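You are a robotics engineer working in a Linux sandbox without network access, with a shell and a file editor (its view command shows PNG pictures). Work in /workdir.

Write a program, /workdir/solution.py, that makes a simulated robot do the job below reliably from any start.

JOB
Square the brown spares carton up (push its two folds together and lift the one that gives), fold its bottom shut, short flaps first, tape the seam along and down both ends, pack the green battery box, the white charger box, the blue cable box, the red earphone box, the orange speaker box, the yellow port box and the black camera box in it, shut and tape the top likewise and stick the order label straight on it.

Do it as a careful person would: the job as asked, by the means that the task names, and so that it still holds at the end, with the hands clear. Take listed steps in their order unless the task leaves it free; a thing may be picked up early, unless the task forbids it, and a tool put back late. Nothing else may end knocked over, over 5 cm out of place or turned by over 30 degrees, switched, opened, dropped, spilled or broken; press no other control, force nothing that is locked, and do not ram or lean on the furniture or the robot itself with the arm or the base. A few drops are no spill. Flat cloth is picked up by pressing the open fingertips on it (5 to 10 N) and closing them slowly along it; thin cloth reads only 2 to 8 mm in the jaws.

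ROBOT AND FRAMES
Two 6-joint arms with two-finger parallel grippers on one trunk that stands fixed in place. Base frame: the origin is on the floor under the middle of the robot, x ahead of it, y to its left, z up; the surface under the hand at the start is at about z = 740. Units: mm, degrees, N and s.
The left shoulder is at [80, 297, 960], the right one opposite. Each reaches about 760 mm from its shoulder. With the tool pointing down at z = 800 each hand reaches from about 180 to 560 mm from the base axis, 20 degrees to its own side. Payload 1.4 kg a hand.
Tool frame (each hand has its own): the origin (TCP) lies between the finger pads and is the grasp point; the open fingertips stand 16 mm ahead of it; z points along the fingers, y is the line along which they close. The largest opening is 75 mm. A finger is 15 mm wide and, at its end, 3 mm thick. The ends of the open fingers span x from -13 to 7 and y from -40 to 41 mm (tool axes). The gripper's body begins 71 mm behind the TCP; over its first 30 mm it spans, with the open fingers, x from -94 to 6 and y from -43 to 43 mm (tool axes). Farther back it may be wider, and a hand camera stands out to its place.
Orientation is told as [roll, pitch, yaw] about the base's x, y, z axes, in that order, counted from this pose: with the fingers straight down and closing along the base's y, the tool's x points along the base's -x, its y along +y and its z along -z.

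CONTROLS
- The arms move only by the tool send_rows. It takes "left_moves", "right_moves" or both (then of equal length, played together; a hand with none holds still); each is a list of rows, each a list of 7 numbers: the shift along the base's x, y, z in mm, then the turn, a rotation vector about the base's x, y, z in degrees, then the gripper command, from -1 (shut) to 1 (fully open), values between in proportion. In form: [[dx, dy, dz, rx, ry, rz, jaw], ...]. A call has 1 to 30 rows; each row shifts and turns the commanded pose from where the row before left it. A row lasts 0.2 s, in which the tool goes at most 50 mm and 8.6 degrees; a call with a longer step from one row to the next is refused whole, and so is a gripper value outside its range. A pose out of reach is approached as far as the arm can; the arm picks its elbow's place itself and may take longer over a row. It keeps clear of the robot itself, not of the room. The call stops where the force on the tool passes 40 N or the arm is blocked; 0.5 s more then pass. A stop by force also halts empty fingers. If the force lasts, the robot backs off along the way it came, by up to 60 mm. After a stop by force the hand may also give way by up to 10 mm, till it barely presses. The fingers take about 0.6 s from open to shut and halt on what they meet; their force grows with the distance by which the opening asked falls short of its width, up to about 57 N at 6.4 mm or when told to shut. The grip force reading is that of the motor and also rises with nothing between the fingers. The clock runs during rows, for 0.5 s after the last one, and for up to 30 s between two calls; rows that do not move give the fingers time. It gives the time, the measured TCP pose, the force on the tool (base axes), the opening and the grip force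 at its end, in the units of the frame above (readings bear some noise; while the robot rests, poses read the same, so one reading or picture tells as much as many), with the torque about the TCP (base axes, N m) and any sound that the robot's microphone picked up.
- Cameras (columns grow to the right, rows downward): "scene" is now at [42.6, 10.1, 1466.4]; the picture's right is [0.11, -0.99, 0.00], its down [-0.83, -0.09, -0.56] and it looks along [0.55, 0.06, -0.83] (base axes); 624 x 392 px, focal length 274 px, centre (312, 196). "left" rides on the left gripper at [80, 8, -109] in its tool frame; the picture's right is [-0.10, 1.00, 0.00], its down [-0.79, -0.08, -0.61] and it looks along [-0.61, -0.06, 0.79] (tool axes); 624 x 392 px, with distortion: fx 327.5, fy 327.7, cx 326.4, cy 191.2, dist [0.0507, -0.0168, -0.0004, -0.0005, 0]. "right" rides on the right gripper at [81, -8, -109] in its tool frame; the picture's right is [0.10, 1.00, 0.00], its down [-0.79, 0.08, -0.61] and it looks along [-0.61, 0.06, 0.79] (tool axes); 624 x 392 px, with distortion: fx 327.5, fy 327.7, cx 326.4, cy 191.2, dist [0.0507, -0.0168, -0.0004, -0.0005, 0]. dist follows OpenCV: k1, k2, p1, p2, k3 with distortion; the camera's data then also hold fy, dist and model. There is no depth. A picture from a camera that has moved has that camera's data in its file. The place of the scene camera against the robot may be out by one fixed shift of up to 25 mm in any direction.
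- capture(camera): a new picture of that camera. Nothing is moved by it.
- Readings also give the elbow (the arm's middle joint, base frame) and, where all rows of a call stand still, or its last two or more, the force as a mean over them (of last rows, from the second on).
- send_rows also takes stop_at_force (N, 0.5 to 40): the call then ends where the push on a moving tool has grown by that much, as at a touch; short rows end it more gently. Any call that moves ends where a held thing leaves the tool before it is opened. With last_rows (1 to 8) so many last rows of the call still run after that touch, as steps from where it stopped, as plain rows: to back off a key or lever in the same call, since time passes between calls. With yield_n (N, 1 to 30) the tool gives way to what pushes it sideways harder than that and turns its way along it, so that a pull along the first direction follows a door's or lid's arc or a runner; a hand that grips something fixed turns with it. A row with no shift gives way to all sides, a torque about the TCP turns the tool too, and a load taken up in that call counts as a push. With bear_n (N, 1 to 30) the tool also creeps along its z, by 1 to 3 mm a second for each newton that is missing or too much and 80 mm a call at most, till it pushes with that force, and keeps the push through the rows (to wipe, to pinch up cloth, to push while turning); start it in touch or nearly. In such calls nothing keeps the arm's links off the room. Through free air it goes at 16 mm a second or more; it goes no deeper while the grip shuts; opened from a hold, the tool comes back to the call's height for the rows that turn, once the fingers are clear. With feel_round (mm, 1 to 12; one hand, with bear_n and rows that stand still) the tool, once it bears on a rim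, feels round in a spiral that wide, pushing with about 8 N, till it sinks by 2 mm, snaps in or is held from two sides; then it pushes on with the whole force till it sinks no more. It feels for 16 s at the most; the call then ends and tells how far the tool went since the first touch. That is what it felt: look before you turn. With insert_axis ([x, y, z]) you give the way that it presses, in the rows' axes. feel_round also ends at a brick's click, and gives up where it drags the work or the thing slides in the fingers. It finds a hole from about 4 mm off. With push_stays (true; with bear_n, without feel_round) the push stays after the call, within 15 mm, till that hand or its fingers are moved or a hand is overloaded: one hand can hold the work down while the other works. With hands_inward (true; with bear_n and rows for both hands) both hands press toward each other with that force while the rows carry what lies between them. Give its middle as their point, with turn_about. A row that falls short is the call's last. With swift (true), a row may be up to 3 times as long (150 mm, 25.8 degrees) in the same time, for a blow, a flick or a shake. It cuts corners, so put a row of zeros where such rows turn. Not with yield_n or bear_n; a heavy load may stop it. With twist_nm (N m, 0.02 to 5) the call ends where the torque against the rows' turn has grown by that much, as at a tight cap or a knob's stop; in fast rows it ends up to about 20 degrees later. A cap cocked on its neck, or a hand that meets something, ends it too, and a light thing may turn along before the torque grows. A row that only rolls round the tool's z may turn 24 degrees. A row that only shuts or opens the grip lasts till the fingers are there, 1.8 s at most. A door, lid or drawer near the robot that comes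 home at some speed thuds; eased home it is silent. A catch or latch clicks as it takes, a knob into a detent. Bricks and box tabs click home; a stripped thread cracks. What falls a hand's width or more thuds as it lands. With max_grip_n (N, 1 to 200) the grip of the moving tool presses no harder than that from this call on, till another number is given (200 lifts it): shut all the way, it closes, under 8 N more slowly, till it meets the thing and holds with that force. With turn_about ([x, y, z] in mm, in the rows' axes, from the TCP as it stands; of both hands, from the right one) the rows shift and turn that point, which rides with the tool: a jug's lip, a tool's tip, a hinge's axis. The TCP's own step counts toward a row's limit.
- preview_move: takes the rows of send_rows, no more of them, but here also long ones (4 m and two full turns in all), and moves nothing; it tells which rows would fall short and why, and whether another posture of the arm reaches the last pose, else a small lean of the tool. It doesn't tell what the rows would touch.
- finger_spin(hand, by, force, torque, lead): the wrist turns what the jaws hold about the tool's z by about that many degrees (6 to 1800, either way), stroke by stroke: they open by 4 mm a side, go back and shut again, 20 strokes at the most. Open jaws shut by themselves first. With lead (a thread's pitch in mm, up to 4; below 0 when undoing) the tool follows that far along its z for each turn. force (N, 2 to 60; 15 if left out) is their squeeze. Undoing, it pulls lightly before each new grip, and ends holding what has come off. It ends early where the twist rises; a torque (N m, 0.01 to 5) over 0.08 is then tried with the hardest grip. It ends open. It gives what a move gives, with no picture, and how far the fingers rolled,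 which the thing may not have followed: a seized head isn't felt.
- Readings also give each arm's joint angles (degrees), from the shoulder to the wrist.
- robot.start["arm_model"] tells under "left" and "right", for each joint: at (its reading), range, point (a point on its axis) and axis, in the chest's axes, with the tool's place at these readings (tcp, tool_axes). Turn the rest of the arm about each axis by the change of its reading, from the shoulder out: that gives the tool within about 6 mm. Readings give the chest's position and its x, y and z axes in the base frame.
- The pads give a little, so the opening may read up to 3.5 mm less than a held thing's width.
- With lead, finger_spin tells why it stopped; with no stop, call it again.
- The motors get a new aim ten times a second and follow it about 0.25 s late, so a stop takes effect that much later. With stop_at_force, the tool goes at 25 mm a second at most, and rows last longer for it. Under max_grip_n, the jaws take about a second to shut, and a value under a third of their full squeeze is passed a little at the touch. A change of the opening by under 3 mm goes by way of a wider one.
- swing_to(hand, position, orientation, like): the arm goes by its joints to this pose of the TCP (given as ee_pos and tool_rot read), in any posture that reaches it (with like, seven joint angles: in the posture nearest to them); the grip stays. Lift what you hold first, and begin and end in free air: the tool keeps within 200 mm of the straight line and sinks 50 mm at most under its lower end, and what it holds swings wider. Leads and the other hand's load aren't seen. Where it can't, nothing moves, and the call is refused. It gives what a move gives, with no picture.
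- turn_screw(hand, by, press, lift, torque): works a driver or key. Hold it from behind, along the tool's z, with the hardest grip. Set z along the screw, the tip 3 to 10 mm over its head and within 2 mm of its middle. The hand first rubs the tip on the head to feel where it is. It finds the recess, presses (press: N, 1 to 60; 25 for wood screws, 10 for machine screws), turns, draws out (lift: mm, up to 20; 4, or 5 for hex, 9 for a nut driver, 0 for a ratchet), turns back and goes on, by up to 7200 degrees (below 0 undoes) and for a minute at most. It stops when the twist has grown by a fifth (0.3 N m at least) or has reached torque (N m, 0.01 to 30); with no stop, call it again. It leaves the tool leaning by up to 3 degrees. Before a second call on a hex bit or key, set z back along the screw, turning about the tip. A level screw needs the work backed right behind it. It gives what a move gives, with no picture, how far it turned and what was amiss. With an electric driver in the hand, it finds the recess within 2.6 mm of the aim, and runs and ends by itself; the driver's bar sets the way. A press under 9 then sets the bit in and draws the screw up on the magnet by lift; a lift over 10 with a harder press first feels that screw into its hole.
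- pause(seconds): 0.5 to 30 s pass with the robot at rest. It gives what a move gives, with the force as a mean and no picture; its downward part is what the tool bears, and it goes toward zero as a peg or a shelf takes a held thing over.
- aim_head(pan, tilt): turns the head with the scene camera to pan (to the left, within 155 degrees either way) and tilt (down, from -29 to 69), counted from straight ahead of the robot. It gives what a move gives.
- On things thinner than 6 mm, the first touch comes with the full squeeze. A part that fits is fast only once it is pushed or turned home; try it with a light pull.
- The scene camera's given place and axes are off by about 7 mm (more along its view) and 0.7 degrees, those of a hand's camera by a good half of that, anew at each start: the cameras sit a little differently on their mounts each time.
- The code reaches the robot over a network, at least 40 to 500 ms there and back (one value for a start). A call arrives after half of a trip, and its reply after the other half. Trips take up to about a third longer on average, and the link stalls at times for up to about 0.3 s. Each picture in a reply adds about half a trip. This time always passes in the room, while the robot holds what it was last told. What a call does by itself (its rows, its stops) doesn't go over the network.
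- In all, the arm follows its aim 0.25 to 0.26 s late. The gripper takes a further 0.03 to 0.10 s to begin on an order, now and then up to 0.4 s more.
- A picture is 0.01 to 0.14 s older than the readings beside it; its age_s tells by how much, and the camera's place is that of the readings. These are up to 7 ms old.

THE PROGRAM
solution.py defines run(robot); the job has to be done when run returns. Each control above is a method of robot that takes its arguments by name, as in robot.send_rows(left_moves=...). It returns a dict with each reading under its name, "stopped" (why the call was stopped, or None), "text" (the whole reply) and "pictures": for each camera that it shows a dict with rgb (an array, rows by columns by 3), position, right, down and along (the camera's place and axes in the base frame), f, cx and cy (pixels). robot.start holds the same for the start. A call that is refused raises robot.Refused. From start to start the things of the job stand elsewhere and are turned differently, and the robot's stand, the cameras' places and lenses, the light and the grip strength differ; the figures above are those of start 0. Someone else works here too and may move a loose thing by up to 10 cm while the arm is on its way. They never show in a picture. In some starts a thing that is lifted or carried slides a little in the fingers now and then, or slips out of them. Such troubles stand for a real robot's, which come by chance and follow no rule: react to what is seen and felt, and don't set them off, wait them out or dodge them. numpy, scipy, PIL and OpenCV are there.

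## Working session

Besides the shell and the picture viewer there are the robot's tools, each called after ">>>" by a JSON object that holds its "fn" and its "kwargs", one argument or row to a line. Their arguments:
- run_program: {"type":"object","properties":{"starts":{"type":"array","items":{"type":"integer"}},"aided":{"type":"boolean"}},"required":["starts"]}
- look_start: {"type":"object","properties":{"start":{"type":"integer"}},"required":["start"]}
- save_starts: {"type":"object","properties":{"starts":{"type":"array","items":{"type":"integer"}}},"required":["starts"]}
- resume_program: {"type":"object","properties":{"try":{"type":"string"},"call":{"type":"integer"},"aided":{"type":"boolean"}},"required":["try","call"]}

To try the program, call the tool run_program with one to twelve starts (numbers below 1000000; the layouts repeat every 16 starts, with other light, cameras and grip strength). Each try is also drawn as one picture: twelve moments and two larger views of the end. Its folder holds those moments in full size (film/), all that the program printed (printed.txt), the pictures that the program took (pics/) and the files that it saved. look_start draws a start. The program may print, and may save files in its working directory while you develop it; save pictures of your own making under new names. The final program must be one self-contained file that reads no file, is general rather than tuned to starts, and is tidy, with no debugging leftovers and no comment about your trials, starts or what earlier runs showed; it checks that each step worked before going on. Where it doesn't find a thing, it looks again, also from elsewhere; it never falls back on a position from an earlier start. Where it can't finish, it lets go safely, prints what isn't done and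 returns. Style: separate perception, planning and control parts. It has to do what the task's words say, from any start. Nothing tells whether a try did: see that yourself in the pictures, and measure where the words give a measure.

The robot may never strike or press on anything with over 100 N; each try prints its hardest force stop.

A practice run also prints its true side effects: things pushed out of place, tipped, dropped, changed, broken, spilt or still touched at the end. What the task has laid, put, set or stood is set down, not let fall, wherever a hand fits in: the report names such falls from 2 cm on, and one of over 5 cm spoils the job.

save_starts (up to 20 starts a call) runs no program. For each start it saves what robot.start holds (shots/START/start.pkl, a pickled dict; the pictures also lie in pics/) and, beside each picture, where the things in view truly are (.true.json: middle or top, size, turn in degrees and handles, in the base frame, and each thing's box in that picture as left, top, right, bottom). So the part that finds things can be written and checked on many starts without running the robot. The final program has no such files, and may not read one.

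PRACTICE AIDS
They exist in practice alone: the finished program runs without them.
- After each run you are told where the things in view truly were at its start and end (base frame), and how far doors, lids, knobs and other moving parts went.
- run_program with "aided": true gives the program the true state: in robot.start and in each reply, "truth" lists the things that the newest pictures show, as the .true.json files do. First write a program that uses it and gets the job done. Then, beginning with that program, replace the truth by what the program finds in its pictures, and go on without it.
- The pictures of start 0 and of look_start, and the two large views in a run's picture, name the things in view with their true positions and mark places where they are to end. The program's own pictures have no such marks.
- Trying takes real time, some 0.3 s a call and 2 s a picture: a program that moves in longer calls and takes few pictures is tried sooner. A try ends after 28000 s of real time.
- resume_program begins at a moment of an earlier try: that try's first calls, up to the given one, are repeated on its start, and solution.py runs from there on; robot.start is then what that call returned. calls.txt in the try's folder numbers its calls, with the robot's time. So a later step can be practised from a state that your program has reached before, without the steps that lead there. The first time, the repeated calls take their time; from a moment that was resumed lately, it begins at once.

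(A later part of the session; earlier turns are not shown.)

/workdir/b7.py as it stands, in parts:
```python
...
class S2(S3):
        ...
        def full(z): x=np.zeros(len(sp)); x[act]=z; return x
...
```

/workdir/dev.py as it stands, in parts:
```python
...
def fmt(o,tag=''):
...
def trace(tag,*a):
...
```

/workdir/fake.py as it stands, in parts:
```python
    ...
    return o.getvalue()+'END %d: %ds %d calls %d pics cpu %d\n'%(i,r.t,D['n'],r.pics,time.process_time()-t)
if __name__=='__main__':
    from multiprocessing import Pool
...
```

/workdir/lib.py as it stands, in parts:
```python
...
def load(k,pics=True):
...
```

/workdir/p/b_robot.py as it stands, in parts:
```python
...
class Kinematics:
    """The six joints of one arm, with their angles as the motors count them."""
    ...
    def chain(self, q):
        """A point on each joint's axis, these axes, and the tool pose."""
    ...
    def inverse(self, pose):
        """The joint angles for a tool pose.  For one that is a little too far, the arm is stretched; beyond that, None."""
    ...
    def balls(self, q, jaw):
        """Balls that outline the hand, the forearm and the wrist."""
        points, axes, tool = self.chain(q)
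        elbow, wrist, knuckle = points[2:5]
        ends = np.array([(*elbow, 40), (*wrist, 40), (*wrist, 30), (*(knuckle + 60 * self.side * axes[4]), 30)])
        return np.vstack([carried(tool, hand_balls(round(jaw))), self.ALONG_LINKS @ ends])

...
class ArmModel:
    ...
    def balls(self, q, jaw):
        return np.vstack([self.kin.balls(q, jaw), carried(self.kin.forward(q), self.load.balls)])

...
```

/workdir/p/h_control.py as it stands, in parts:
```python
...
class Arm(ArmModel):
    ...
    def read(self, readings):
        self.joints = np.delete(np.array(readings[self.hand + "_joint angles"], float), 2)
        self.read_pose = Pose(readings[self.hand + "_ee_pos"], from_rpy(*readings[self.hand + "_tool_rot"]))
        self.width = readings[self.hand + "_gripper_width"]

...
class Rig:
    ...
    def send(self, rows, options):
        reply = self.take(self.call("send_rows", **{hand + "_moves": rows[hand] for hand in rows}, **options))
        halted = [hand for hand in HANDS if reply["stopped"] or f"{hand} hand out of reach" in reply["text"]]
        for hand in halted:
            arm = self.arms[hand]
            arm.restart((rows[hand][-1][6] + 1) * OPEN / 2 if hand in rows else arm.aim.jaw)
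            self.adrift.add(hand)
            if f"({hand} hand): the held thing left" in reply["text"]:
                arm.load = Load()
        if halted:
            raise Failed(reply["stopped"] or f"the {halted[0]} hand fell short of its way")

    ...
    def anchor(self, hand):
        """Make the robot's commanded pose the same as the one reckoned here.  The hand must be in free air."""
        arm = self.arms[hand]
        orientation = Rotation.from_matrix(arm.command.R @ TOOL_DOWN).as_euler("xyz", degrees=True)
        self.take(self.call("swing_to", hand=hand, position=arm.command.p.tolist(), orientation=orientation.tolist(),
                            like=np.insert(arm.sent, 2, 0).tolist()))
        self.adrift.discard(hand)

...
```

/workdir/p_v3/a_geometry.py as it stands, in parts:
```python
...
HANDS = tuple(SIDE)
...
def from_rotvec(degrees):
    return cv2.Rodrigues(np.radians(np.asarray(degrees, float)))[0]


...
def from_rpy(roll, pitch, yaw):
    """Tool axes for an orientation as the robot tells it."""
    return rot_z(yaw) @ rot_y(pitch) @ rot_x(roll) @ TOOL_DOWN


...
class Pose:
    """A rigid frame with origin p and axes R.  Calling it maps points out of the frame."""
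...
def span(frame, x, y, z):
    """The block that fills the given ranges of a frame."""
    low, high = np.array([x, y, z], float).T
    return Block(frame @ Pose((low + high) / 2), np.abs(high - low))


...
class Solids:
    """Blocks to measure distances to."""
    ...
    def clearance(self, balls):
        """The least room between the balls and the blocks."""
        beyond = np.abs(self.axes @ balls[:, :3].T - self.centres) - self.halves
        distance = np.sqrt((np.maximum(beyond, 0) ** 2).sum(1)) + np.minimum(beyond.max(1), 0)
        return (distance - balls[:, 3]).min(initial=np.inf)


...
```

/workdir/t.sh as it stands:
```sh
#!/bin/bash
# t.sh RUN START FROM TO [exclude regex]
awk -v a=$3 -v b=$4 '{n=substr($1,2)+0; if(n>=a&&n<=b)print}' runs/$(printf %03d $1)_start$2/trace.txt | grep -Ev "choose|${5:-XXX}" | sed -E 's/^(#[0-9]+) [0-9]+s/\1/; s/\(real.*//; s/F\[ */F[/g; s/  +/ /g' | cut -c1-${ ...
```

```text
#182 429s !! right hand out of reach, approached as far as the arm can: row 1 (row 1: the arm would meet the other arm; short by 12.0 mm and 2.0 degrees)
#333 766s !! the left forearm leant on something, up to 4 N
#334 767s !! the left forearm leant on something, up to 7 N
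#335 770s !! the left forearm leant on something, up to 8 N
#336 771s !! the left forearm leant on something, up to 7 N
#425 973s !! right hand out of reach, approached as far as the arm can: row 12 (row 12: the arm would meet the other arm; short by 3.0 mm and 0.0 degrees)
Drawing back, as the right hand fell short of its way.
#426 974s !! right hand out of reach, approached as far as the arm can: row 1 (row 1: the arm would meet the other arm; short by 13.0 mm and 2.0 degrees)
The order is packed, taped and labelled.
#498 1121s end real 950 cpu 19

start 101: the program ran to its end; ended at 1149 s after 509 calls; force stops 0; side effects: none; picture: runs/074_start101/film.png
truly, at the start (base frame, mm): brown spares carton middle [387.0, 41.0, 742.0], turned -94.0 degrees; green battery box middle [399.0, 232.0, 749.0], turned -110.0 degrees; brown spares carton inside top [343.0, 44.0, 828.0], turned -94.0 degrees; white charger box middle [295.0, 263.0, 757.0], turned -118.0 degrees; blue cable box middle [578.0, 71.0, 752.0], turned -40.0 degrees; red earphone box middle [258.0, 353.0, 754.0], turned -9.0 degrees; orange speaker box middle [505.0, 296.0, 753.0], turned 159.0 degrees; yellow port box middle [297.0, -343.0, 750.0], turned -65.0 degrees; black camera box middle [492.0, 211.0, 751.0], turned 162.0 degrees; order label middle [642.0, -343.0, 815.0], turned -136.0 degrees; brown spares carton back bottom flap middle [281.0, -122.0, 752.0], turned to 0.0 degrees (shut 90.0, open 0.0); brown spares carton back wall middle [374.0, -129.0, 752.0], turned to 178.0 degrees (shut 90.0, open 0.0); brown spares carton back top flap middle [468.0, -136.0, 752.0], turned to 0.0 degrees (shut 90.0, open 0.0); brown spares carton left bottom flap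 middle [300.0, 83.0, 749.0], turned to 0.0 degrees (shut 90.0, open 0.0); brown spares carton left wall middle [390.0, 76.0, 749.0], turned to 2.0 degrees (shut 90.0, open 0.0); brown spares carton front bottom flap middle [294.0, 48.0, 742.0], turned to 0.0 degrees (shut 90.0, open 0.0)
truly, at the end (base frame, mm): brown spares carton middle [477.0, 57.0, 792.0], turned -31.0 degrees; order label middle [418.0, -71.0, 845.0], turned -122.0 degrees; red tape gun middle [403.0, -359.0, 769.0], turned 5.0 degrees; brown spares carton back top flap middle [413.0, -57.0, 843.0], turned to 90.2 degrees (shut 90.0, open 0.0); brown spares carton left top flap middle [367.0, 22.0, 839.0], turned to 90.0 degrees (shut 90.0, open 0.0); brown spares carton back wall middle [390.0, -94.0, 792.0], turned to 91.2 degrees (shut 90.0, open 0.0); brown spares carton left wall middle [329.0, 44.0, 792.0], turned to 88.8 degrees (shut 90.0, open 0.0); brown spares carton front top flap middle [455.0, 19.0, 843.0], turned to 90.2 degrees (shut 90.0, open 0.0); brown spares carton right top flap middle [501.0, -60.0, 839.0], turned to 90.2 degrees (shut 90.0, open 0.0)
truly, parts that move: brown spares carton back bottom flap turns from 90 (shut) to 0 (open) degrees: 0 at the start, -1.5 to 90.3 on the way, 90 at the end; brown spares carton back wall turns from 90 (shut) to 0 (open) degrees: 178 at the start, 45 to 178 on the way, 91.2 at the end; brown spares carton back top flap turns from 90 (shut) to 0 (open) degrees: 0 at the start, -1 to 90.3 on the way, 90.2 at the end; brown spares carton left bottom flap turns from 90 (shut) to 0 (open) degrees: 0 at the start, -0.1 to 148 on the way, 89.7 at the end; brown spares carton left wall turns from 90 (shut) to 0 (open) degrees: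 2 at the start, 2 to 135 on the way, 88.8 at the end; brown spares carton front bottom flap turns from 90 (shut) to 0 (open) degrees: 0 at the start, -1.5 to 90.3 on the way, 90 at the end; brown spares carton left top flap turns from 90 (shut) to 0 (open) degrees: 0 at the start, -1.5 to 141.3 on the way, 90 at the end; brown spares carton front top flap turns from 90 (shut) to 0 (open) degrees: 0 at the start, 0 to 90.3 on the way, 90.2 at the end
#479 1100s !! stopped in row 6 (right hand): the held thing left the tool; the commanded pose is now the measured one
Drawing back, as stopped in row 6 (right hand): the held thing left the tool; the commanded pose is now the measured one.
The order is packed, taped and labelled.
#509 1148s end real 951 cpu 19

start 102: the program ran to its end; ended at 1025 s after 487 calls; force stops 0; side effects: none; picture: runs/074_start102/film.png
truly, at the start (base frame, mm): brown spares carton middle [395.0, 74.0, 742.0], turned -92.0 degrees; green battery box middle [420.0, 323.0, 749.0], turned 61.0 degrees; brown spares carton inside top [351.0, 76.0, 828.0], turned -92.0 degrees; white charger box middle [292.0, 290.0, 757.0], turned -71.0 degrees; blue cable box middle [575.0, 249.0, 752.0], turned 171.0 degrees; red earphone box middle [258.0, 402.0, 754.0], turned -28.0 degrees; orange speaker box middle [539.0, 353.0, 753.0], turned -30.0 degrees; yellow port box middle [265.0, -277.0, 750.0], turned -89.0 degrees; black camera box middle [398.0, 413.0, 751.0], turned 1.0 degrees; order label middle [645.0, -331.0, 815.0], turned -124.0 degrees; brown spares carton back bottom flap middle [295.0, -92.0, 752.0], turned to 0.0 degrees (shut 90.0, open 0.0); brown spares carton left bottom flap middle [307.0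, 113.0, 749.0], turned to 0.0 degrees (shut 90.0, open 0.0); brown spares carton front bottom flap middle [301.0, 78.0, 742.0], turned to 0.0 degrees (shut 90.0, open 0.0); brown spares carton back wall middle [388.0, -96.0, 752.0], turned to 178.0 degrees (shut 90.0, open 0.0); brown spares carton left wall middle [397.0, 109.0, 749.0], turned to 2.0 degrees (shut 90.0, open 0.0); brown spares carton left top flap middle [487.0, 106.0, 749.0], turned to 0.0 degrees (shut 90.0, open 0.0)
truly, at the end (base frame, mm): brown spares carton middle [464.0, 98.0, 792.0], turned -27.0 degrees; order label middle [428.0, -28.0, 845.0], turned -117.0 degrees; brown spares carton left top flap middle [356.0, 57.0, 839.0], turned to 90.0 degrees (shut 90.0, open 0.0); red tape gun middle [401.0, -307.0, 769.0], turned 5.0 degrees; brown spares carton left wall middle [317.0, 76.0, 792.0], turned to 88.7 degrees (shut 90.0, open 0.0); brown spares carton front top flap middle [444.0, 59.0, 843.0], turned to 90.2 degrees (shut 90.0, open 0.0); brown spares carton back top flap middle [407.0, -20.0, 843.0], turned to 90.2 degrees (shut 90.0, open 0.0); brown spares carton back wall middle [388.0, -58.0, 792.0], turned to 91.3 degrees (shut 90.0, open 0.0); brown spares carton right top flap middle [495.0, -17.0, 839.0], turned to 90.0 degrees (shut 90.0, open 0.0)
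truly, parts that move: brown spares carton back bottom flap turns from 90 (shut) to 0 (open) degrees: 0 at the start, 0 to 90.3 on the way, 90 at the end; brown spares carton left bottom flap turns from 90 (shut) to 0 (open) degrees: 0 at the start, 0 to 145.1 on the way, 89.7 at the end; brown spares carton front bottom flap turns from 90 (shut) to 0 (open) degrees: 0 at the start, -1.1 to 90.3 on the way, 90 at the end; brown spares carton back wall turns from 90 (shut) to 0 (open) degrees: 178 at the start, 45 to 178 on the way, 91.3 at the end; brown spares carton left wall turns from 90 (shut) to 0 (open) degrees: 2 at the start, 2 to 135 on the way, 88.7 at the end; brown spares carton left top flap turns from 90 (shut) to 0 (open) degrees: 0 at the start, -4 to 145.9 on the way, 90 at the end; brown spares carton front top flap turns from 90 (shut) to 0 (open) degrees: 0 at the start, 0 to 90.3 on the way, 90.2 at the end; brown spares carton back top flap turns from 90 (shut) to 0 (open) degrees: 0 at the start, -1.8 to 90.3 on the way, 90.2 at the end
Drawing back, as the carton does not stay square.
The order is packed, taped and labelled.
#487 1024s end real 857 cpu 17

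start 104: the program ran to its end; ended at 1148 s after 545 calls; force stops 0; side effects: none; picture: runs/074_start104/film.png
truly, at the start (base frame, mm): brown spares carton middle [387.0, 98.0, 742.0], turned -89.0 degrees; green battery box middle [584.0, 106.0, 749.0], turned -150.0 degrees; brown spares carton inside top [342.0, 97.0, 828.0], turned -89.0 degrees; white charger box middle [265.0, 300.0, 757.0], turned -74.0 degrees; blue cable box middle [436.0, 268.0, 752.0], turned -98.0 degrees; red earphone box middle [364.0, 380.0, 754.0], turned -163.0 degrees; orange speaker box middle [585.0, 222.0, 753.0], turned 178.0 degrees; yellow port box middle [310.0, -267.0, 750.0], turned -60.0 degrees; black camera box middle [575.0, 364.0, 751.0], turned 25.0 degrees; order label middle [651.0, -319.0, 815.0], turned -134.0 degrees; brown spares carton back bottom flap middle [295.0, -73.0, 752.0], turned to 0.0 degrees (shut 90.0, open 0.0); brown spares carton left bottom flap middle [296.0, 132.0, 749.0], turned to 0.0 degrees (shut 90.0, open 0.0); brown spares carton left wall middle [386.0, 133.0, 749.0], turned to 2.0 degrees (shut 90.0, open 0.0); brown spares carton back wall middle [389.0, -72.0, 752.0], turned to 178.0 degrees (shut 90.0, open 0.0); brown spares carton front bottom flap middle [293.0, 96.0, 742.0], turned to 0.0 degrees (shut 90.0, open 0.0); brown spares carton left top flap middle [476.0, 134.0, 749.0], turned to 0.0 degrees (shut 90.0, open 0.0)
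truly, at the end (base frame, mm): brown spares carton middle [458.0, 99.0, 792.0], turned -28.0 degrees; order label middle [419.0, -29.0, 845.0], turned -120.0 degrees; brown spares carton left top flap middle [350.0, 60.0, 839.0], turned to 90.0 degrees (shut 90.0, open 0.0); red tape gun middle [398.0, -306.0, 769.0], turned 5.0 degrees; brown spares carton left wall middle [311.0, 80.0, 792.0], turned to 88.8 degrees (shut 90.0, open 0.0); brown spares carton front top flap middle [438.0, 61.0, 843.0], turned to 90.2 degrees (shut 90.0, open 0.0); brown spares carton back top flap middle [399.0, -17.0, 843.0], turned to 90.2 degrees (shut 90.0, open 0.0); brown spares carton back wall middle [379.0, -55.0, 792.0], turned to 91.2 degrees (shut 90.0, open 0.0); brown spares carton right top flap middle [487.0, -16.0, 839.0], turned to 90.0 degrees (shut 90.0, open 0.0)
truly, parts that move: brown spares carton back bottom flap turns from 90 (shut) to 0 (open) degrees: 0 at the start, 0 to 90.3 on the way, 90 at the end; brown spares carton left bottom flap turns from 90 (shut) to 0 (open) degrees: 0 at the start, 0 to 146.9 on the way, 89.7 at the end; brown spares carton left wall turns from 90 (shut) to 0 (open) degrees: 2 at the start, 2 to 135 on the way, 88.8 at the end; brown spares carton back wall turns from 90 (shut) to 0 (open) degrees: 178 at the start, 45 to 178 on the way, 91.2 at the end; brown spares carton front bottom flap turns from 90 (shut) to 0 (open) degrees: 0 at the start, -1 to 90.3 on the way, 90 at the end; brown spares carton left top flap turns from 90 (shut) to 0 (open) degrees: 0 at the start, -1.5 to 145.9 on the way, 90 at the end; brown spares carton front top flap turns from 90 (shut) to 0 (open) degrees: 0 at the start, 0 to 90.3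 on the way, 90.2 at the end; brown spares carton back top flap turns from 90 (shut) to 0 (open) degrees: 0 at the start, -1.5 to 90.3 on the way, 90.2 at the end
Drawing back, as the left hand has missed its grasp.
#348 736s !! the left forearm leant on something, up to 6 N
#349 738s !! the left forearm leant on something, up to 7 N
#350 740s !! the left forearm leant on something, up to 6 N
#373 796s !! stopped in row 5 (left hand): the held thing left the tool; the commanded pose is now the measured one
Drawing back, as stopped in row 5 (left hand): the held thing left the tool; the commanded pose is now the measured one.
The order is packed, taped and labelled.
#545 1147s end real 963 cpu 18

start 107: the program ran to its end; ended at 736 s after 319 calls; force stops 0; side effects: pk gun is still touched; picture: runs/074_start107/film.png
truly, at the start (base frame, mm): brown spares carton middle [443.0, 59.0, 742.0], turned -92.0 degrees; green battery box middle [350.0, 286.0, 749.0], turned 46.0 degrees; brown spares carton inside top [399.0, 61.0, 828.0], turned -92.0 degrees; white charger box middle [427.0, 401.0, 757.0], turned -130.0 degrees; blue cable box middle [513.0, 240.0, 752.0], turned 85.0 degrees; red earphone box middle [248.0, 265.0, 754.0], turned -9.0 degrees; orange speaker box middle [539.0, 401.0, 753.0], turned 68.0 degrees; yellow port box middle [291.0, -266.0, 750.0], turned -83.0 degrees; black camera box middle [322.0, 396.0, 751.0], turned -93.0 degrees; order label middle [659.0, -309.0, 815.0], turned -127.0 degrees; brown spares carton back bottom flap middle [343.0, -107.0, 752.0], turned to 0.0 degrees (shut 90.0, open 0.0); brown spares carton front bottom flap middle [349.0, 62.0, 742.0], turned to 0.0 degrees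 (shut 90.0, open 0.0); brown spares carton back wall middle [437.0, -111.0, 752.0], turned to 178.0 degrees (shut 90.0, open 0.0); brown spares carton left bottom flap middle [355.0, 97.0, 749.0], turned to 0.0 degrees (shut 90.0, open 0.0); brown spares carton left wall middle [444.0, 94.0, 749.0], turned to 2.0 degrees (shut 90.0, open 0.0); brown spares carton left top flap middle [534.0, 91.0, 749.0], turned to 0.0 degrees (shut 90.0, open 0.0)
truly, at the end (base frame, mm): brown spares carton middle [429.0, -124.0, 876.0], turned -12.0 degrees; green battery box middle [350.0, 286.0, 749.0], turned 46.0 degrees; brown spares carton inside top [446.0, -39.0, 921.0], turned -12.0 degrees; white charger box middle [427.0, 401.0, 757.0], turned -130.0 degrees; blue cable box middle [491.0, 326.0, 752.0], turned 58.0 degrees; red earphone box middle [248.0, 265.0, 754.0], turned -9.0 degrees; orange speaker box middle [539.0, 401.0, 753.0], turned 68.0 degrees; yellow port box middle [452.0, -446.0, 750.0], turned -112.0 degrees; black camera box middle [322.0, 396.0, 751.0], turned -93.0 degrees; order label middle [659.0, -309.0, 815.0], turned -127.0 degrees; brown spares carton back bottom flap middle [461.0, 3.0, 927.0], turned to 90.3 degrees (shut 90.0, open 0.0); brown spares carton back wall middle [470.0, 45.0, 876.0], turned to 92.1 degrees (shut 90.0, open 0.0); brown spares carton right bottom flap middle [527.0, -54.0, 923.0], turned to 90.4 degrees (shut 90.0, open 0.0); brown spares carton left bottom flap middle [372.0, -25.0, 923.0], turned to 90.1 degrees (shut 90.0, open 0.0); brown spares carton front bottom flap middle [438.0, -82.0, 927.0], turned to 90.3 degrees (shut 90.0, open 0.0); carton leaflet middle [685.0, 136.0, 873.0], turned -90.0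 degrees
truly, parts that move: brown spares carton back bottom flap turns from 90 (shut) to 0 (open) degrees: 0 at the start, 0 to 90.3 on the way, 90.3 at the end; brown spares carton front bottom flap turns from 90 (shut) to 0 (open) degrees: 0 at the start, -0.8 to 90.3 on the way, 90.3 at the end; brown spares carton back wall turns from 90 (shut) to 0 (open) degrees: 178 at the start, 45 to 178 on the way, 92.1 at the end; brown spares carton left bottom flap turns from 90 (shut) to 0 (open) degrees: 0 at the start, 0 to 149 on the way, 90.1 at the end; brown spares carton left wall turns from 90 (shut) to 0 (open) degrees: 2 at the start, 2 to 135 on the way, 87.9 at the end; brown spares carton left top flap turns from 90 (shut) to 0 (open) degrees: 0 at the start, 0 to 0 on the way, 0 at the end; brown spares carton front top flap turns from 90 (shut) to 0 (open) degrees: 0 at the start, 0 to 1.8 on the way, 1.7 at the end; brown spares carton back top flap turns from 90 (shut) to 0 (open) degrees: 0 at the start, 0 to 2.2 on the way, 0.9 at the end
 the arm would meet the robot's body; short by 26.0 mm and 3.0 degrees)
#307 717s !! right hand out of reach, approached as far as the arm can: row 1 (row 1: the arm would meet the robot's body; short by 29.0 mm and 4.0 degrees)
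While drawing back, the right hand fell short of its way.
#308 718s !! right hand out of reach, approached as far as the arm can: row 1 (row 1: the arm would meet the robot's body; short by 25.0 mm and 3.0 degrees)
#310 722s !! right hand out of reach, approached as far as the arm can: row 1 (row 1: the arm would meet the robot's body; short by 29.0 mm and 4.0 degrees)
While drawing back, the right hand fell short of its way.
Stopped at step 8, as the hands cannot be drawn back.
#311 724s !! right hand out of reach, approached as far as the arm can: row 1 (row 1: the arm would meet the robot's body; short by 30.0 mm and 3.0 degrees) | heard: snap, thud
Drawing back, as the right hand fell short of its way.
#312 725s !! right hand out of reach, approached as far as the arm can: row 1 (row 1: the arm would meet the robot's body; short by 27.0 mm and 4.0 degrees)
#314 729s !! right hand out of reach, approached as far as the arm can: row 1 (row 1: the arm would meet the robot's body; short by 27.0 mm and 4.0 degrees)
While drawing back, the right hand fell short of its way.
#315 730s !! right hand out of reach, approached as far as the arm can: row 1 (row 1: the arm would meet the robot's body; short by 22.0 mm and 3.0 degrees)
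#316 731s !! right hand out of reach, approached as far as the arm can: row 1 (row 1: the arm would meet the robot's body; short by 28.0 mm and 4.0 degrees)
While drawing back, the right hand fell short of its way.
#317 732s !! right hand out of reach, approached as far as the arm can: row 1 (row 1: the arm would meet the robot's body; short by 26.0 mm and 3.0 degrees)
#319 735s !! right hand out of reach, approached as far as the arm can: row 1 (row 1: the arm would meet the robot's body; short by 28.0 mm and 4.0 degrees)
While drawing back, the right hand fell short of its way.
Stopped at step 22, as the hands cannot be drawn back.
Not done: shut and tape the bottom; stand the carton upright; draw the carton near; pack the green box; pack the blue box; pack the yellow box; pack the red box; pack the white box; pack the black box; pack the orange box; fold the short flaps of the top; turn the top's seam to the gun; shut and tape the top; stick the label on; put the tape gun back.
#319 735s end real 643 cpu 13
```

```bash
cd /workdir && cat > post.py <<'EOF'
# commanded clearance of the arms from the robot's post and each other in the near end of strokes: post.py 'glob'
import sys,glob
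from off import *
POST=Solids([span(Pose(), (-100, -28), (-37, 37), (860, 1500))])
def one(run):
    C={};K={h:Kinematics(h) for h in HANDS};out=[];aa=[];stops=[];J={h:75 for h in HANDS}
    for n,fn,kw,r in load(run,False):
        if fn=='start': C={h:Pose(r[h+'_ee_pos'],from_rpy(*r[h+'_tool_rot'])) for h in HANDS}
        if fn=='swing_to': C[kw['hand']]=Pose(kw['position'],from_rpy(*kw['orientation']))
        if fn!='send_rows': continue
        cl=[];ca=[]
        for k in range(max(len(kw.get(h+'_moves',[])) for h in HANDS)):
            for h in HANDS:
                if h+'_moves' in kw: row=kw[h+'_moves'][k]; C[h]=Pose(C[h].p+row[:3],from_rotvec(np.array(row[3:6]))@C[h].R); J[h]=(row[6]+1)*37.5
            kn=C['right'](-Kinematics.TCP)
            if kn[0]>150 or abs(kn[1])>150: continue
            Q={h:K[h].inverse(C[h]) for h in HANDS}
            if any(q is None for q in Q.values()): continue
            B={h:K[h].balls(Q[h],J[h]) for h in HANDS}; c=POST.clearance(B['right'])
            d=cdist(B['left'][:,:3],B['right'][:,:3])-B['left'][:,3:]-B['right'][:,3]; i,m=np.unravel_index(d.argmin(),d.shape)
            cl.append((c,n,k+1,fmt(kn),fmt(K['right'].chain(Q['right'])[0][3]))); ca.append((d.min(),n,k+1,i,m))
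        if cl: out.append(min(cl)); aa.append(min(ca))
        for h in HANDS:
            if r['stopped'] or h+' hand out of reach' in r['text']:
                if "would meet" in r['text'] and cl:
                    k=int(r['text'].split('can: row ')[-1].split()[0])
                    if k>3: stops.append('STOP '+' '.join('%d #%d r%d %s %s'%c for c in cl+ca if c[2]==k))
                C[h]=Pose(r[h+'_ee_pos'],from_rpy(*r[h+'_tool_rot']))
    return run,['%d #%d r%d k%s w%s'%o for o in sorted(out)[:1]],['%d #%d r%d L%d R%d'%o for o in sorted(aa)[:1]],stops[:2]
if __name__=='__main__':
    from multiprocessing import Pool
    R=[p.split('/')[1].replace('start','') for p in sorted(glob.glob('runs/'+sys.argv[1]))]
    for o in Pool(2).imap(one,R): print(*o)
EOF
OMP_NUM_THREADS=1 timeout 550 python3 post.py '074_*'; sed -n '/^def steadying/,/^TAPE_APPROACH/p' p/f_moves.py; sed -n '/^class Gun/,/^class Label/p' p/c_things.py
```

```text
074_100 ['31 #421 r19 k[39,104,1039] w[43,35,1065]'] ['27 #425 r11 L90 R36'] ['STOP 93 #181 r11 [120,36,1238] [108,-34,1258] 37 #181 r11 91 36', 'STOP 89 #425 r12 [114,37,1180] [102,-34,1200] 28 #425 r12 90 36']
074_101 ['27 #189 r19 k[34,41,1139] w[39,-32,1150]'] ['57 #424 r5 L90 R36'] []
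074_102 ['33 #420 r19 k[42,56,1048] w[45,-16,1062]'] ['57 #201 r10 L90 R8'] []
074_104 ['35 #477 r19 k[44,63,1042] w[47,-9,1059]'] ['57 #481 r13 L90 R36'] []
074_107 ['12 #302 r19 k[17,103,1138] w[24,31,1155]'] ['47 #302 r4 L90 R36'] ['STOP 13 #302 r18 [18,102,1145] [25,30,1161] 74 #302 r18 90 8']
074_84 ['33 #418 r19 k[42,104,1041] w[45,34,1066]'] ['27 #422 r11 L90 R36'] ['STOP 93 #179 r12 [119,35,1242] [107,-34,1264] 38 #179 r12 91 36', 'STOP 91 #422 r13 [116,36,1191] [105,-34,1211] 30 #422 r13 90 36']
074_85 ['26 #189 r19 k[33,45,1139] w[38,-28,1150]'] ['56 #416 r5 L90 R36'] []
074_91 ['8 #260 r19 k[12,103,1138] w[20,31,1155]'] ['43 #260 r9 L91 R8'] ['STOP 14 #260 r14 [19,98,1180] [26,25,1192] 49 #260 r14 91 8']
074_96 ['47 #442 r19 k[59,44,1039] w[59,-29,1055]'] ['65 #446 r8 L90 R36'] []
074_97 [] [] []
074_98 ['50 #443 r19 k[63,87,1044] w[62,14,1060]'] ['45 #447 r9 L90 R36'] []
074_99 ['38 #538 r19 k[46,18,1040] w[49,-53,1058]'] ['78 #191 r10 L90 R8'] []
def steadying(lean, pitch, lid, down=0.0, along=0.0):
    """The left fingertips on the lid, beside the way of the tape."""
    return touch(lid((10, 60, 3)), lid.R @ from_rpy(-lean, pitch, 0), lid.R @ (along, 0, -down))


def gripping_flap(aside, pitch, end, slant=0.0, high=0.0, jaw=0.0):
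    """The jaws over the edge of a flap that stands up, so far along the y of a level frame on the carton's upper end."""
    return Aim(end @ Pose((0, aside, Carton.FLAP - 15 + high), from_rpy(0, pitch, slant)), jaw)


def gun_grasp(pitch, turn):
    """The tool's pose in the gun's frame.  Taping needs the turn of 180, which has the camera over the roll."""
    return Pose((-50, -18, -3), from_rpy(0, -pitch, 0) @ rot_z(turn))


def reaching_gun(gun, grasp):
    """The aims well over the gun's handle, just over it and round it."""
    return [Aim((gun @ grasp).shifted(UP * high), 48) for high in (90, 38, 0)]


def taping(grasp, lid, along, high, lean, push_along=0.0, push_up=0.0):
    """The gun upright over the seam, leaning toward the robot, with its roller's axle at a place in the lid's frame.

    On the upright carton it goes no lower than to where the bottom's tape ends.
    """
    R = lid.R @ axes_along((0, -1, 0), (sin(lean), 0, -cos(lean)))
    gun = Pose(lid((along, 0, max(high, TABLE + 60 - lid.p[2]))) - R @ Gun.ROLLER, R)
    return Aim(gun @ grasp, 0.0, lid.R @ (push_along, 0, push_up), grasp.inv()(Gun.ROLLER))


def stroke(grasp, lid, states):
    return [taping(grasp, lid, *state) for state in states]


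TAPE_APPROACH = ((168, 54, 22), (163, -51, 15), (149, -51, 15))
class Gun:
    """The tape gun.  Lying on its side, its x runs from the handle to the roller and its z is up."""

    LYING, HANDLE, ROLLER_RADIUS, WEIGHT = 29.0, 24.0, 12.0, 4.1
    ROLLER, MASS_CENTRE = vec(140, -57, 0), vec(15, -10, -4)

    @staticmethod
    def blocks(pose):
        """The handle, the roll, the head and the plate under them."""
        return [span(pose, (-155, -27), (-30, -6), (-14, 14)), span(pose, (-21, 87), (-49, 59), (-29, 27)),
                span(pose, (70, 165), (-72, -20), (-29, 29)), span(pose, (-43, -21), (-36, 22), (-29, -25))]

    @classmethod
    def parts(cls, pose):
        """The coloured parts: the handle and the roll."""
        roll = [(33 + 54 * cos(a), 5 + 54 * sin(a), z) for a in range(0, 360, 15) for z in (-24, 24)]
        return [cls.blocks(pose)[0].corners, pose(roll)]


class Label:
```

```bash
cd /workdir && ./t.sh 74 97 135 175 | cut -c1-180 | grep -v -E " long | choose " | head -30
```

```text
#137 gun 1 0.75 0.97 0.85 [459,-323,769]/69(?)
#137 taping 11 0.34 21 (38 -32)
#139 check 0.77 0.77 [442,-22,876] h-29 Z[0,0,-1] a87 f[90,90,0,0] TRUE e[1,-2,-1] r[0,0,0] a87 lb91 rb90
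#149 held L(miss[-38,35,-53] F[-0.3 -0.9 -2.9] w38.2)
#152 gun 2 0.23 0.08 0.48 [460,-350,769]/62(e-12,32,0/13)
#152 failed the gun has moved
#163 carton 3 0.49 0.24 [500,-182,876] h5 Z[0,0,-1] a85 f[90,90,90,90] TRUE e[4,43,10] r[-71,-1,9] a87 bb6 fb35 lb89
#163 carton 3 0.69 0.25 [472,-214,876] h-85 Z[0,0,-1] a95 f[90,90,90,90] TRUE e[-24,12,10] r[-56,-56,85] a87 bb6 fb35 lb89
#163 carton 3 0.64 0.25 [500,-182,876] h5 Z[0,0,-1] a85 f[90,90,90,90] TRUE e[3,43,10] r[-71,-1,9] a87 bb6 fb35 lb89
#163 carton 3 0.30 0.19 [500,-190,876] h1 Z[0,0,-1] a88 f[90,90,90,90] TRUE e[4,36,10] r[-71,2,5] a87 bb6 fb35 lb89
#163 failed the carton is not to be seen as it should be
#173 carton 3 0.49 0.22 [499,-182,876] h5 Z[0,0,-1] a84 f[90,90,90,90] TRUE e[3,43,10] r[-71,-1,9] a87 bb6 fb35 lb89
#173 carton 3 0.69 0.23 [472,-214,876] h-85 Z[0,0,-1] a96 f[90,90,90,90] TRUE e[-24,11,10] r[-56,-56,84] a87 bb6 fb35 lb89
#173 carton 3 0.63 0.21 [497,-185,876] h6 Z[0,0,-1] a83 f[90,90,90,90] TRUE e[1,41,10] r[-71,-1,10] a87 bb6 fb35 lb89
#173 carton 3 0.35 0.20 [498,-186,876] h5 Z[0,0,-1] a84 f[90,90,90,90] TRUE e[2,39,10] r[-71,-1,9] a87 bb6 fb35 lb89
#173 failed the carton is not to be seen as it should be
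```

```bash
cd /workdir && ./t.sh 74 97 137 150 | cut -c1-180; ./t.sh 74 96 130 190 | grep -E "long|held" | cut -c1-150; sed -n '/^def folding_long/,/^def steadying/p' p/f_moves.py; ls runs/074_start97/film; sed -n 138,152p runs/074_start97/calls.txt | cut -c1-100
```

```text
#137 gun 1 0.75 0.97 0.85 [459,-323,769]/69(?)
#137 taping 11 0.34 21 (38 -32)
#139 check 0.77 0.77 [442,-22,876] h-29 Z[0,0,-1] a87 f[90,90,0,0] TRUE e[1,-2,-1] r[0,0,0] a87 lb91 rb90
#141 long 8 L(miss[-1,1,-6] F[-2.2 -3.5 -0.4] w0.0) R(miss[0,-2,-1] F[2.9 5.3 -2.2] w0.0)
#142 long 20 L(miss[4,10,-4] F[-1.7 -5.9 -2.7] w0.0) R(miss[-2,-5,-1] F[3.4 6.6 -4. ] w0.0)
#143 long 35 L(miss[6,13,0] F[-1.2 -8.1 -5.7] w0.0) R(miss[-1,-3,-4] F[3. 5.6 -4.2] w0.0)
#144 long 50 L(miss[11,18,-7] F[-3. -7.7 -6.2] w0.0) R(miss[-5,-9,-12] F[3.1 6.1 -5.6] w0.0)
#145 long 65 L(miss[-4,19,-24] F[-3.5 -3.7 -2.8] w0.0) R(miss[-7,-11,-15] F[1.7 3.6 -4.1] w0.0)
#146 long 80 L(miss[-15,22,-35] F[-0.8 -1.9 -0. ] w0.0) R(miss[-2,-7,-6] F[0.9 2.5 -3.4] w0.0)
#147 long 90 L(miss[-6,18,-22] F[-0.2 -1.7 1.6] w0.0) R(miss[1,-3,1] F[0.3 1.1 -2.4] w0.0)
#149 held L(miss[-38,35,-53] F[-0.3 -0.9 -2.9] w38.2)
#132 long 8 L(miss[1,1,-3] F[-2.3 -3.4 -0.5] w0.0) R(miss[-1,0,-3] F[1.6 2.4 0.7] w0.0)
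#133 long 20 L(miss[5,9,-2] F[-1.7 -6.1 -3.1] w0.0) R(miss[-3,-3,-2] F[2.8 4.7 -2.2] w0.0)
#134 long 35 L(miss[7,9,1] F[-2.3 -6.5 -4.5] w0.0) R(miss[-2,-2,-3] F[2.6 4.3 -2.9] w0.0)
#135 long 50 L(miss[6,5,0] F[-2.5 -5.6 -6.5] w0.0) R(miss[-2,-1,-1] F[2.6 4.1 -4.7] w0.0)
#136 long 65 L(miss[6,4,0] F[-2.7 -3.1 -6.6] w0.0) R(miss[1,1,2] F[1. 1.5 -4.7] w0.0)
#137 long 80 L(miss[6,3,-6] F[-2.3 -0.4 -6. ] w0.0) R(miss[2,4,2] F[-0.8 -1.4 -4.5] w0.0)
#138 long 90 L(miss[8,-1,4] F[-0.4 -0.2 -8.2] w0.0) R(miss[3,3,1] F[-1.4 -2.3 -4.3] w0.0)
#140 held L(miss[6,-8,6] F[0. 0.3 -12.5] w37.9)
#163 stroke along r[-110,5,11] F[0.3 0.9 -6.8] l[10,57,5] F[-0.2 0.8 -9.4]
def folding_long(hand, lean, pitch, lid, angle, *state):
    """On the long flap at the hand's own side.  The lid's x points away from the robot."""
    side = SIDE[hand]
    hinge = lid @ level(HOLD_AT, side * Carton.WIDE / 2, -0.5 * Carton.CARD, 90 - 90 * side)
    radius = 66 if hand == "left" else np.interp(angle, (40, 90), (62, 50))
    return folding(hinge, lid.R @ from_rpy(-side * lean, pitch, 0), radius, angle, *state)


HOLD_AT = -50.0


def straddling(pitch, lid, jaw, lean, force):
    """The left hand with one fingertip on its own long flap, and the other one opening out over the seam."""
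    return touch(lid((HOLD_AT, 21, 0.5)), lid.R @ from_rpy(-lean, pitch, 0), -UP * force, jaw, 1)


STRADDLE = ((19, 25, 6), (38, 25, 6), (38, 25, 6), (38, 0, 6), (38, 0, 9), (38, 0, 12))


def steadying(lean, pitch, lid, down=0.0, along=0.0):
00_0s.png
01_37s.png
02_74s.png
03_81s.png
04_116s.png
05_158s.png
06_225s.png
07_274s.png
08_328s.png
09_364s.png
10_402s.png
11_427s.png
138 309.1 s send_rows
139 309.3 s capture
140 310.9 s send_rows
141 312.1 s send_rows
142 313.1 s send_rows
143 314.2 s send_rows
144 315.2 s send_rows
145 316.5 s send_rows
146 317.6 s send_rows
147 318.7 s send_rows
148 321.8 s send_rows
149 323.6 s send_rows
150 327.7 s send_rows
151 327.9 s capture
152 328.1 s capture
```

```bash
cd /workdir && sed -n '/^def folding(/,/^def folding_long/p' p/f_moves.py; cat > w38.py <<'EOF'
import glob,re
for f in sorted(glob.glob('runs/07[0-4]_*/trace.txt')):
    L=[l for l in open(f) if ' long ' in l and 'miss' in l]
    G=[];
    for l in L:
        a=int(l.split()[3])
        if not G or a<G[-1][-1][0]: G.append([])
        m=re.findall(r'miss\[(-?\d+),(-?\d+),(-?\d+)\]',l); G[-1].append((a,[list(map(int,x)) for x in m]))
    g=G[0] if G else []
    print(f[5:-10].replace('start',''),' '.join('%d:%3d,%3d/%3d,%3d'%(a,m[0][1],m[0][2],m[1][1],m[1][2]) for a,m in g if a in(8,20,35,50,65)))
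EOF
python3 w38.py
```

```text
def folding(hinge, R, radius, angle, force=0.0, gap=0.0):
    """Fingertips on the outside of a flap.  The hinge's frame is level, with y outward."""
    outward = hinge.R @ (0, cos(angle), sin(angle))
    return touch(hinge((0, -radius * sin(angle), radius * cos(angle))) + outward * gap, R, -force * outward)


def folding_short(hand, tilt, lid, angle, *state):
    """On the short flap at the hand's own side.  The lid's x points to the right."""
    side = SIDE[hand]
    hinge = lid @ level(-side * Carton.LONG / 2, 0, -1.5 * Carton.CARD, 90 * side)
    return folding(hinge, lid.R @ rot_x(tilt) @ from_rpy(0, -22, 90 - 90 * side), np.interp(angle, (50, 90), (69, 63)), angle, *state)


SHORT_FOLD = ((0, 0, 50), (0, 0, 25), (20, 2, 16), (40, 3, 11), (65, 3, 8), (90, 3, 6), (110, 3, 8), (130, 3, 10), (147, 3, 11))
SHORT_RELEASE = ((120, 1, 9), (90, 0, 8), (60, 0, 30), (35, 0, 50))


def folding_long(hand, lean, pitch, lid, angle, *state):
070_60 8:  2, -3/  1, -4 20:  8, -1/ -3, -3 35: 10,  1/ -2, -4 50:  7,  2/  0, -3 65:  1, -9/  1, -1
070_61 8:  1, -2/ -1, -5 20:  8,  0/ -4, -5 35:  7,  1/ -3, -6 50:  5,  0/ -2, -4 65:  2, -6/  0, -1
070_62 8:  0, -1/  0, -1 20:  7,  1/ -2,  0 35:  9,  3/ -1, -2 50:  5,  3/  0,  1 65:  0, -6/  2,  4
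070_63 8:  2, -2/  0, -3 20:  9,  0/ -3, -3 35: 10,  2/ -2, -3 50:  7,  2/ -1, -1 65:  2, -7/  2,  2
070_64 8:  1, -4/  0, -4 20:  9, -2/ -3, -4 35:  8, -1/ -2, -4 50:  6, -1/ -2, -1 65:  5, -1/  0,  0
070_65 8:  3, -5/ -2, -5 20: 11, -2/ -5, -4 35: 10, -1/ -3, -4 50:  7, -2/ -2, -3 65:  7, -1/  0,  0
070_66 8:  2, -1/ -2, -1 20:  9,  0/ -5, -2 35:  6,  1/ -4, -3 50:  3, -2/ -1, -1 65:  3, -2/  1,  1
070_67 
070_68 8:  1,  0/ -2, -3 20:  8,  1/ -4, -3 35:  6,  1/ -3, -3 50:  3,  1/ -1, -2 65:  1, -3/  1,  0
070_69 8:  1, -2/ -1, -5 20:  8,  0/ -3, -5 35:  9,  1/ -3, -5 50:  6,  2/ -2, -3 65:  2, -6/  1,  0
070_70 8:  1, -3/  0, -2 20:  9, -2/ -3, -2 35:  9,  1/ -2, -3 50:  5,  1/  0, -1 65:  4,  0/  2,  3
070_71 8:  2, -5/  0, -2 20: 11, -3/ -4, -1 35: 12,  0/ -2, -2 50:  7, -4/ -1, -2 65:  5, -6/  1,  0
071_71 8:  3, -6/ -1, -3 20: 12, -4/ -5, -1 35: 12, -1/ -2, -3 50:  7, -4/ -2, -3 65:  6, -5/  0, -2
072_72 8:  1,  0/ -1, -3 20:  8,  1/ -4, -3 35:  6,  1/ -3, -4 50:  3,  0/ -1, -2 65:  4, -1/  1,  1
072_73 8:  2, -4/ -1,  2 20:  9, -3/ -4,  1 35:  9,  0/ -1,  0 50:  4,  0/  2, -1 65:  2,  2/  2,  0
072_74 8:  2, -2/ -2, -4 20:  9,  0/ -4, -4 35:  7,  0/ -3, -4 50:  6,  0/ -1, -2 65:  5, -1/  0,  1
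072_75 8:  1, -2/ -1, -2 20:  8, -1/ -5, -2 35:  8,  2/ -3, -2 50:  5,  0/ -2,  0 65:  3, -1/  1,  1
072_76 8:  1, -2/  0, -3 20:  9, -2/ -4, -3 35:  9,  0/ -2, -4 50:  7,  0/ -1, -1 65:  3, -7/  1,  1
072_77 8:  1, -3/ -2, -3 20:  9, -1/ -4, -2 35:  9,  1/ -3, -2 50:  6,  2/ -1, -1 65:  1, -7/  1,  2
072_78 8:  0,  0/ -1, -3 20:  8,  1/ -3, -3 35:  6,  3/ -3, -3 50:  5,  3/ -1, -2 65: -1, -5/  1,  0
072_79 8:  1, -2/ -1, -3 20:  8, -1/ -4, -3 35:  8,  0/ -2, -5 50:  6,  0/ -1, -2 65:  3, -7/  1,  1
072_80 8:  1, -2/  0, -2 20:  9, -1/ -3, -2 35:  8,  0/ -2, -3 50:  6,  2/ -1, -2 65:  3, -3/  0,  0
072_81 8:  2, -4/ -2, -3 20: 10, -2/ -5, -3 35:  9,  0/ -3, -3 50:  6,  0/ -1, -1 65:  5,  0/  0,  0
072_82 8:  2, -4/ -2, -2 20: 10, -2/ -4, -2 35:  8, -1/ -3, -3 50:  5, -4/ -1, -1 65:  6, -2/  1,  0
072_83 8:  0,  0/ -2, -4 20:  8,  1/ -6, -4 35:  6,  2/ -3, -5 50:  6,  3/ -2, -5 65:  0, -7/ -1, -2
073_75 8:  2, -3/ -1, -3 20:  9, -2/ -3, -2 35: 10,  2/ -2, -2 50:  6,  0/ -1,  0 65:  5,  0/  2,  2
073_84 8:  2,  0/ -2, -4 20:  8,  1/ -4, -4 35:  5,  1/ -2, -4 50:  4,  0/ -2, -2 65:  2, -6/  0,  0
073_85 8: -1, -1/ -1, -2 20:  7,  0/ -4, -3 35:  6,  2/ -2, -3 50:  6,  4/ -2, -1 65: -1, -5/  1,  1
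073_86 8:  1, -1/ -1, -3 20:  9,  0/ -3, -3 35:  7,  1/ -2, -3 50:  4, -1/ -1,  0 65:  5, -1/  2,  3
073_87 8:  4, -5/  1,  1 20: 11, -4/ -2,  1 35: 10, -1/ -1,  0 50:  5, -6/  0,  2 65:  6, -5/  2,  3
073_88 8:  0, -1/ -1, -3 20:  7,  0/ -5, -3 35:  7,  3/ -2, -4 50:  3,  0/ -2, -2 65:  2, -1/  0,  1
073_89 8:  3, -6/  0, -5 20: 10, -4/ -4, -4 35:  9, -3/ -4, -4 50:  6, -5/ -2, -3 65:  7, -3/ -2,  1
073_90 8:  1, -3/ -1, -4 20:  8, -1/ -6, -4 35:  8,  0/ -4, -4 50:  5,  0/ -2, -2 65:  4,  1/  0, -1
073_91 8:  1, -1/  0, -3 20:  7,  1/ -2, -2 35:  5,  0/ -2, -2 50:  4,  1/  0,  2 65:  3, -2/  4,  4
073_92 8:  1, -4/  0, -3 20:  8, -2/ -4, -3 35:  8,  0/ -3, -3 50:  6,  1/ -1, -3 65:  2, -7/  1,  2
073_94 8:  2,  0/  0, -3 20:  9,  1/ -3, -2 35:  7,  0/ -1, -3 50:  6,  2/  0, -1 65:  2, -7/  3,  2
073_95 8:  1, -4/  0, -2 20:  8, -2/ -3,  0 35: 10,  0/ -3, -1 50:  7,  1/  0, -1 65:  2, -6/  3,  3
074_100 8:  3, -1/ -2, -4 20:  8,  1/ -4, -3 35:  6,  1/ -1, -4 50:  3, -2/  0, -3 65:  3, -3/  0,  1
074_101 8:  0, -2/ -2, -3 20:  7, -1/ -4, -3 35:  8,  2/ -3, -4 50:  8,  1/ -2, -4 65:  4,  0/  0, -3
074_102 8:  1, -1/ -2, -3 20:  7,  0/ -3, -2 35:  7,  2/ -2, -2 50:  4,  1/  0, -1 65:  3,  0/  2,  4
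074_104 8:  1, -1/ -1, -2 20:  9,  1/ -4, -1 35:  5,  0/ -2, -2 50:  4,  0/ -1, -2 65:  3,  2/  1,  1
074_107 8:  1, -2/  0, -2 20:  8,  0/ -5, -1 35:  9,  2/ -3, -1 50:  3,  0/  1,  0 65:  2, -4/  2,  4
074_84 8:  2, -2/ -1, -4 20:  9,  0/ -4, -3 35:  6,  1/ -3, -4 50:  3, -2/ -1, -3 65:  3, -2/  0,  0
074_85 8:  0, -2/ -3, -4 20:  7, -1/ -5, -4 35:  8,  2/ -3, -5 50:  3,  1/ -2, -6 65:  4,  2/ -1, -2
074_91 8:  2, -2/ -2, -4 20:  8, -1/ -4, -4 35:  7,  1/ -4, -4 50:  4, -1/ -1, -1 65:  4, -2/  2,  2
074_96 8:  1, -3/  0, -3 20:  9, -2/ -3, -2 35:  9,  1/ -2, -3 50:  5,  0/ -1, -1 65:  4,  0/  1,  2
074_97 8:  1, -6/ -2, -1 20: 10, -4/ -5, -1 35: 13,  0/ -3, -4 50: 18, -7/ -9,-12 65: 19,-24/-11,-15
074_98 8:  3, -4/ -1, -2 20: 10, -3/ -3, -2 35:  8, -2/ -3, -3 50:  6, -4/ -1, -1 65:  4, -4/  1, -1
074_99 8:  1, -3/ -1, -4 20:  8, -1/ -4, -3 35:  7, -1/ -2, -4 50:  5,  0/  0, -3 65:  2, -7/  1,  1
```

View /workdir/runs/074_start97/film/08_328s.png

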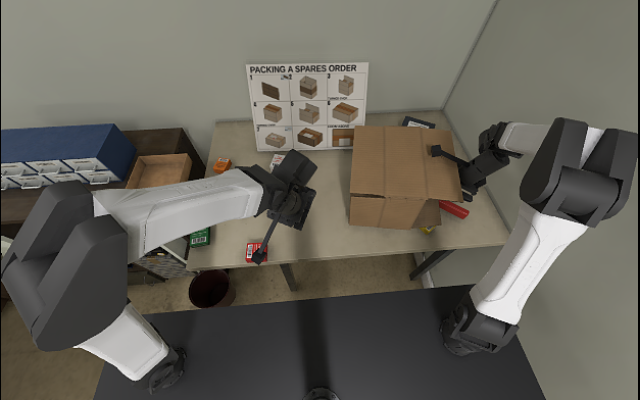

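```bash
cd /workdir && python3 - <<'EOF'
s=open('post.py').read()
s=s.replace("B={h:K[h].balls(Q[h],J[h]) for h in HANDS}; c=POST.clearance(B['right'])","B={h:K[h].balls(Q[h],J[h]) for h in HANDS}; c=POST.clearance(B['right']); pts=K['left'].chain(Q['left'])[0]; B['left']=np.vstack([B['left'],np.c_[np.linspace(pts[2],pts[1],12),np.full(12,40)]])")
s=s.replace("ca.append((d.min(),n,k+1,i,m))","ca.append((d.min(),n,k+1,'%d%s'%(i,fmt(pts[2])),'%d%s'%(m,fmt(B['right'][m,:3]))))").replace("L%d R%d","L%s R%s")
open('post2.py','w').write(s)
EOF
OMP_NUM_THREADS=1 timeout 550 python3 post2.py '074_start[189]*[048]'
```

```text
074_100 ['31 #421 r19 k[39,104,1039] w[43,35,1065]'] ['16 #421 r14 L104[276,201,1110] R18[190,180,1044]'] ['STOP 93 #181 r11 [120,36,1238] [108,-34,1258] 37 #181 r11 91[238,228,1161] 36[257,139,1168]', 'STOP 89 #425 r12 [114,37,1180] [102,-34,1200] 28 #425 r12 90[276,201,1110] 36[254,137,1111]']
074_104 ['35 #477 r19 k[44,63,1042] w[47,-9,1059]'] ['44 #477 r14 L105[267,239,1137] R36[187,182,1037]'] []
074_84 ['33 #418 r19 k[42,104,1041] w[45,34,1066]'] ['16 #418 r14 L104[278,203,1108] R18[192,181,1047]'] ['STOP 93 #179 r12 [119,35,1242] [107,-34,1264] 38 #179 r12 91[237,227,1160] 36[256,138,1170]', 'STOP 91 #422 r13 [116,36,1191] [105,-34,1211] 30 #422 r13 90[278,203,1108] 36[256,138,1123]']
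074_98 ['50 #443 r19 k[63,87,1044] w[62,14,1060]'] ['29 #443 r14 L104[293,241,1105] R36[216,193,1040]'] []
```

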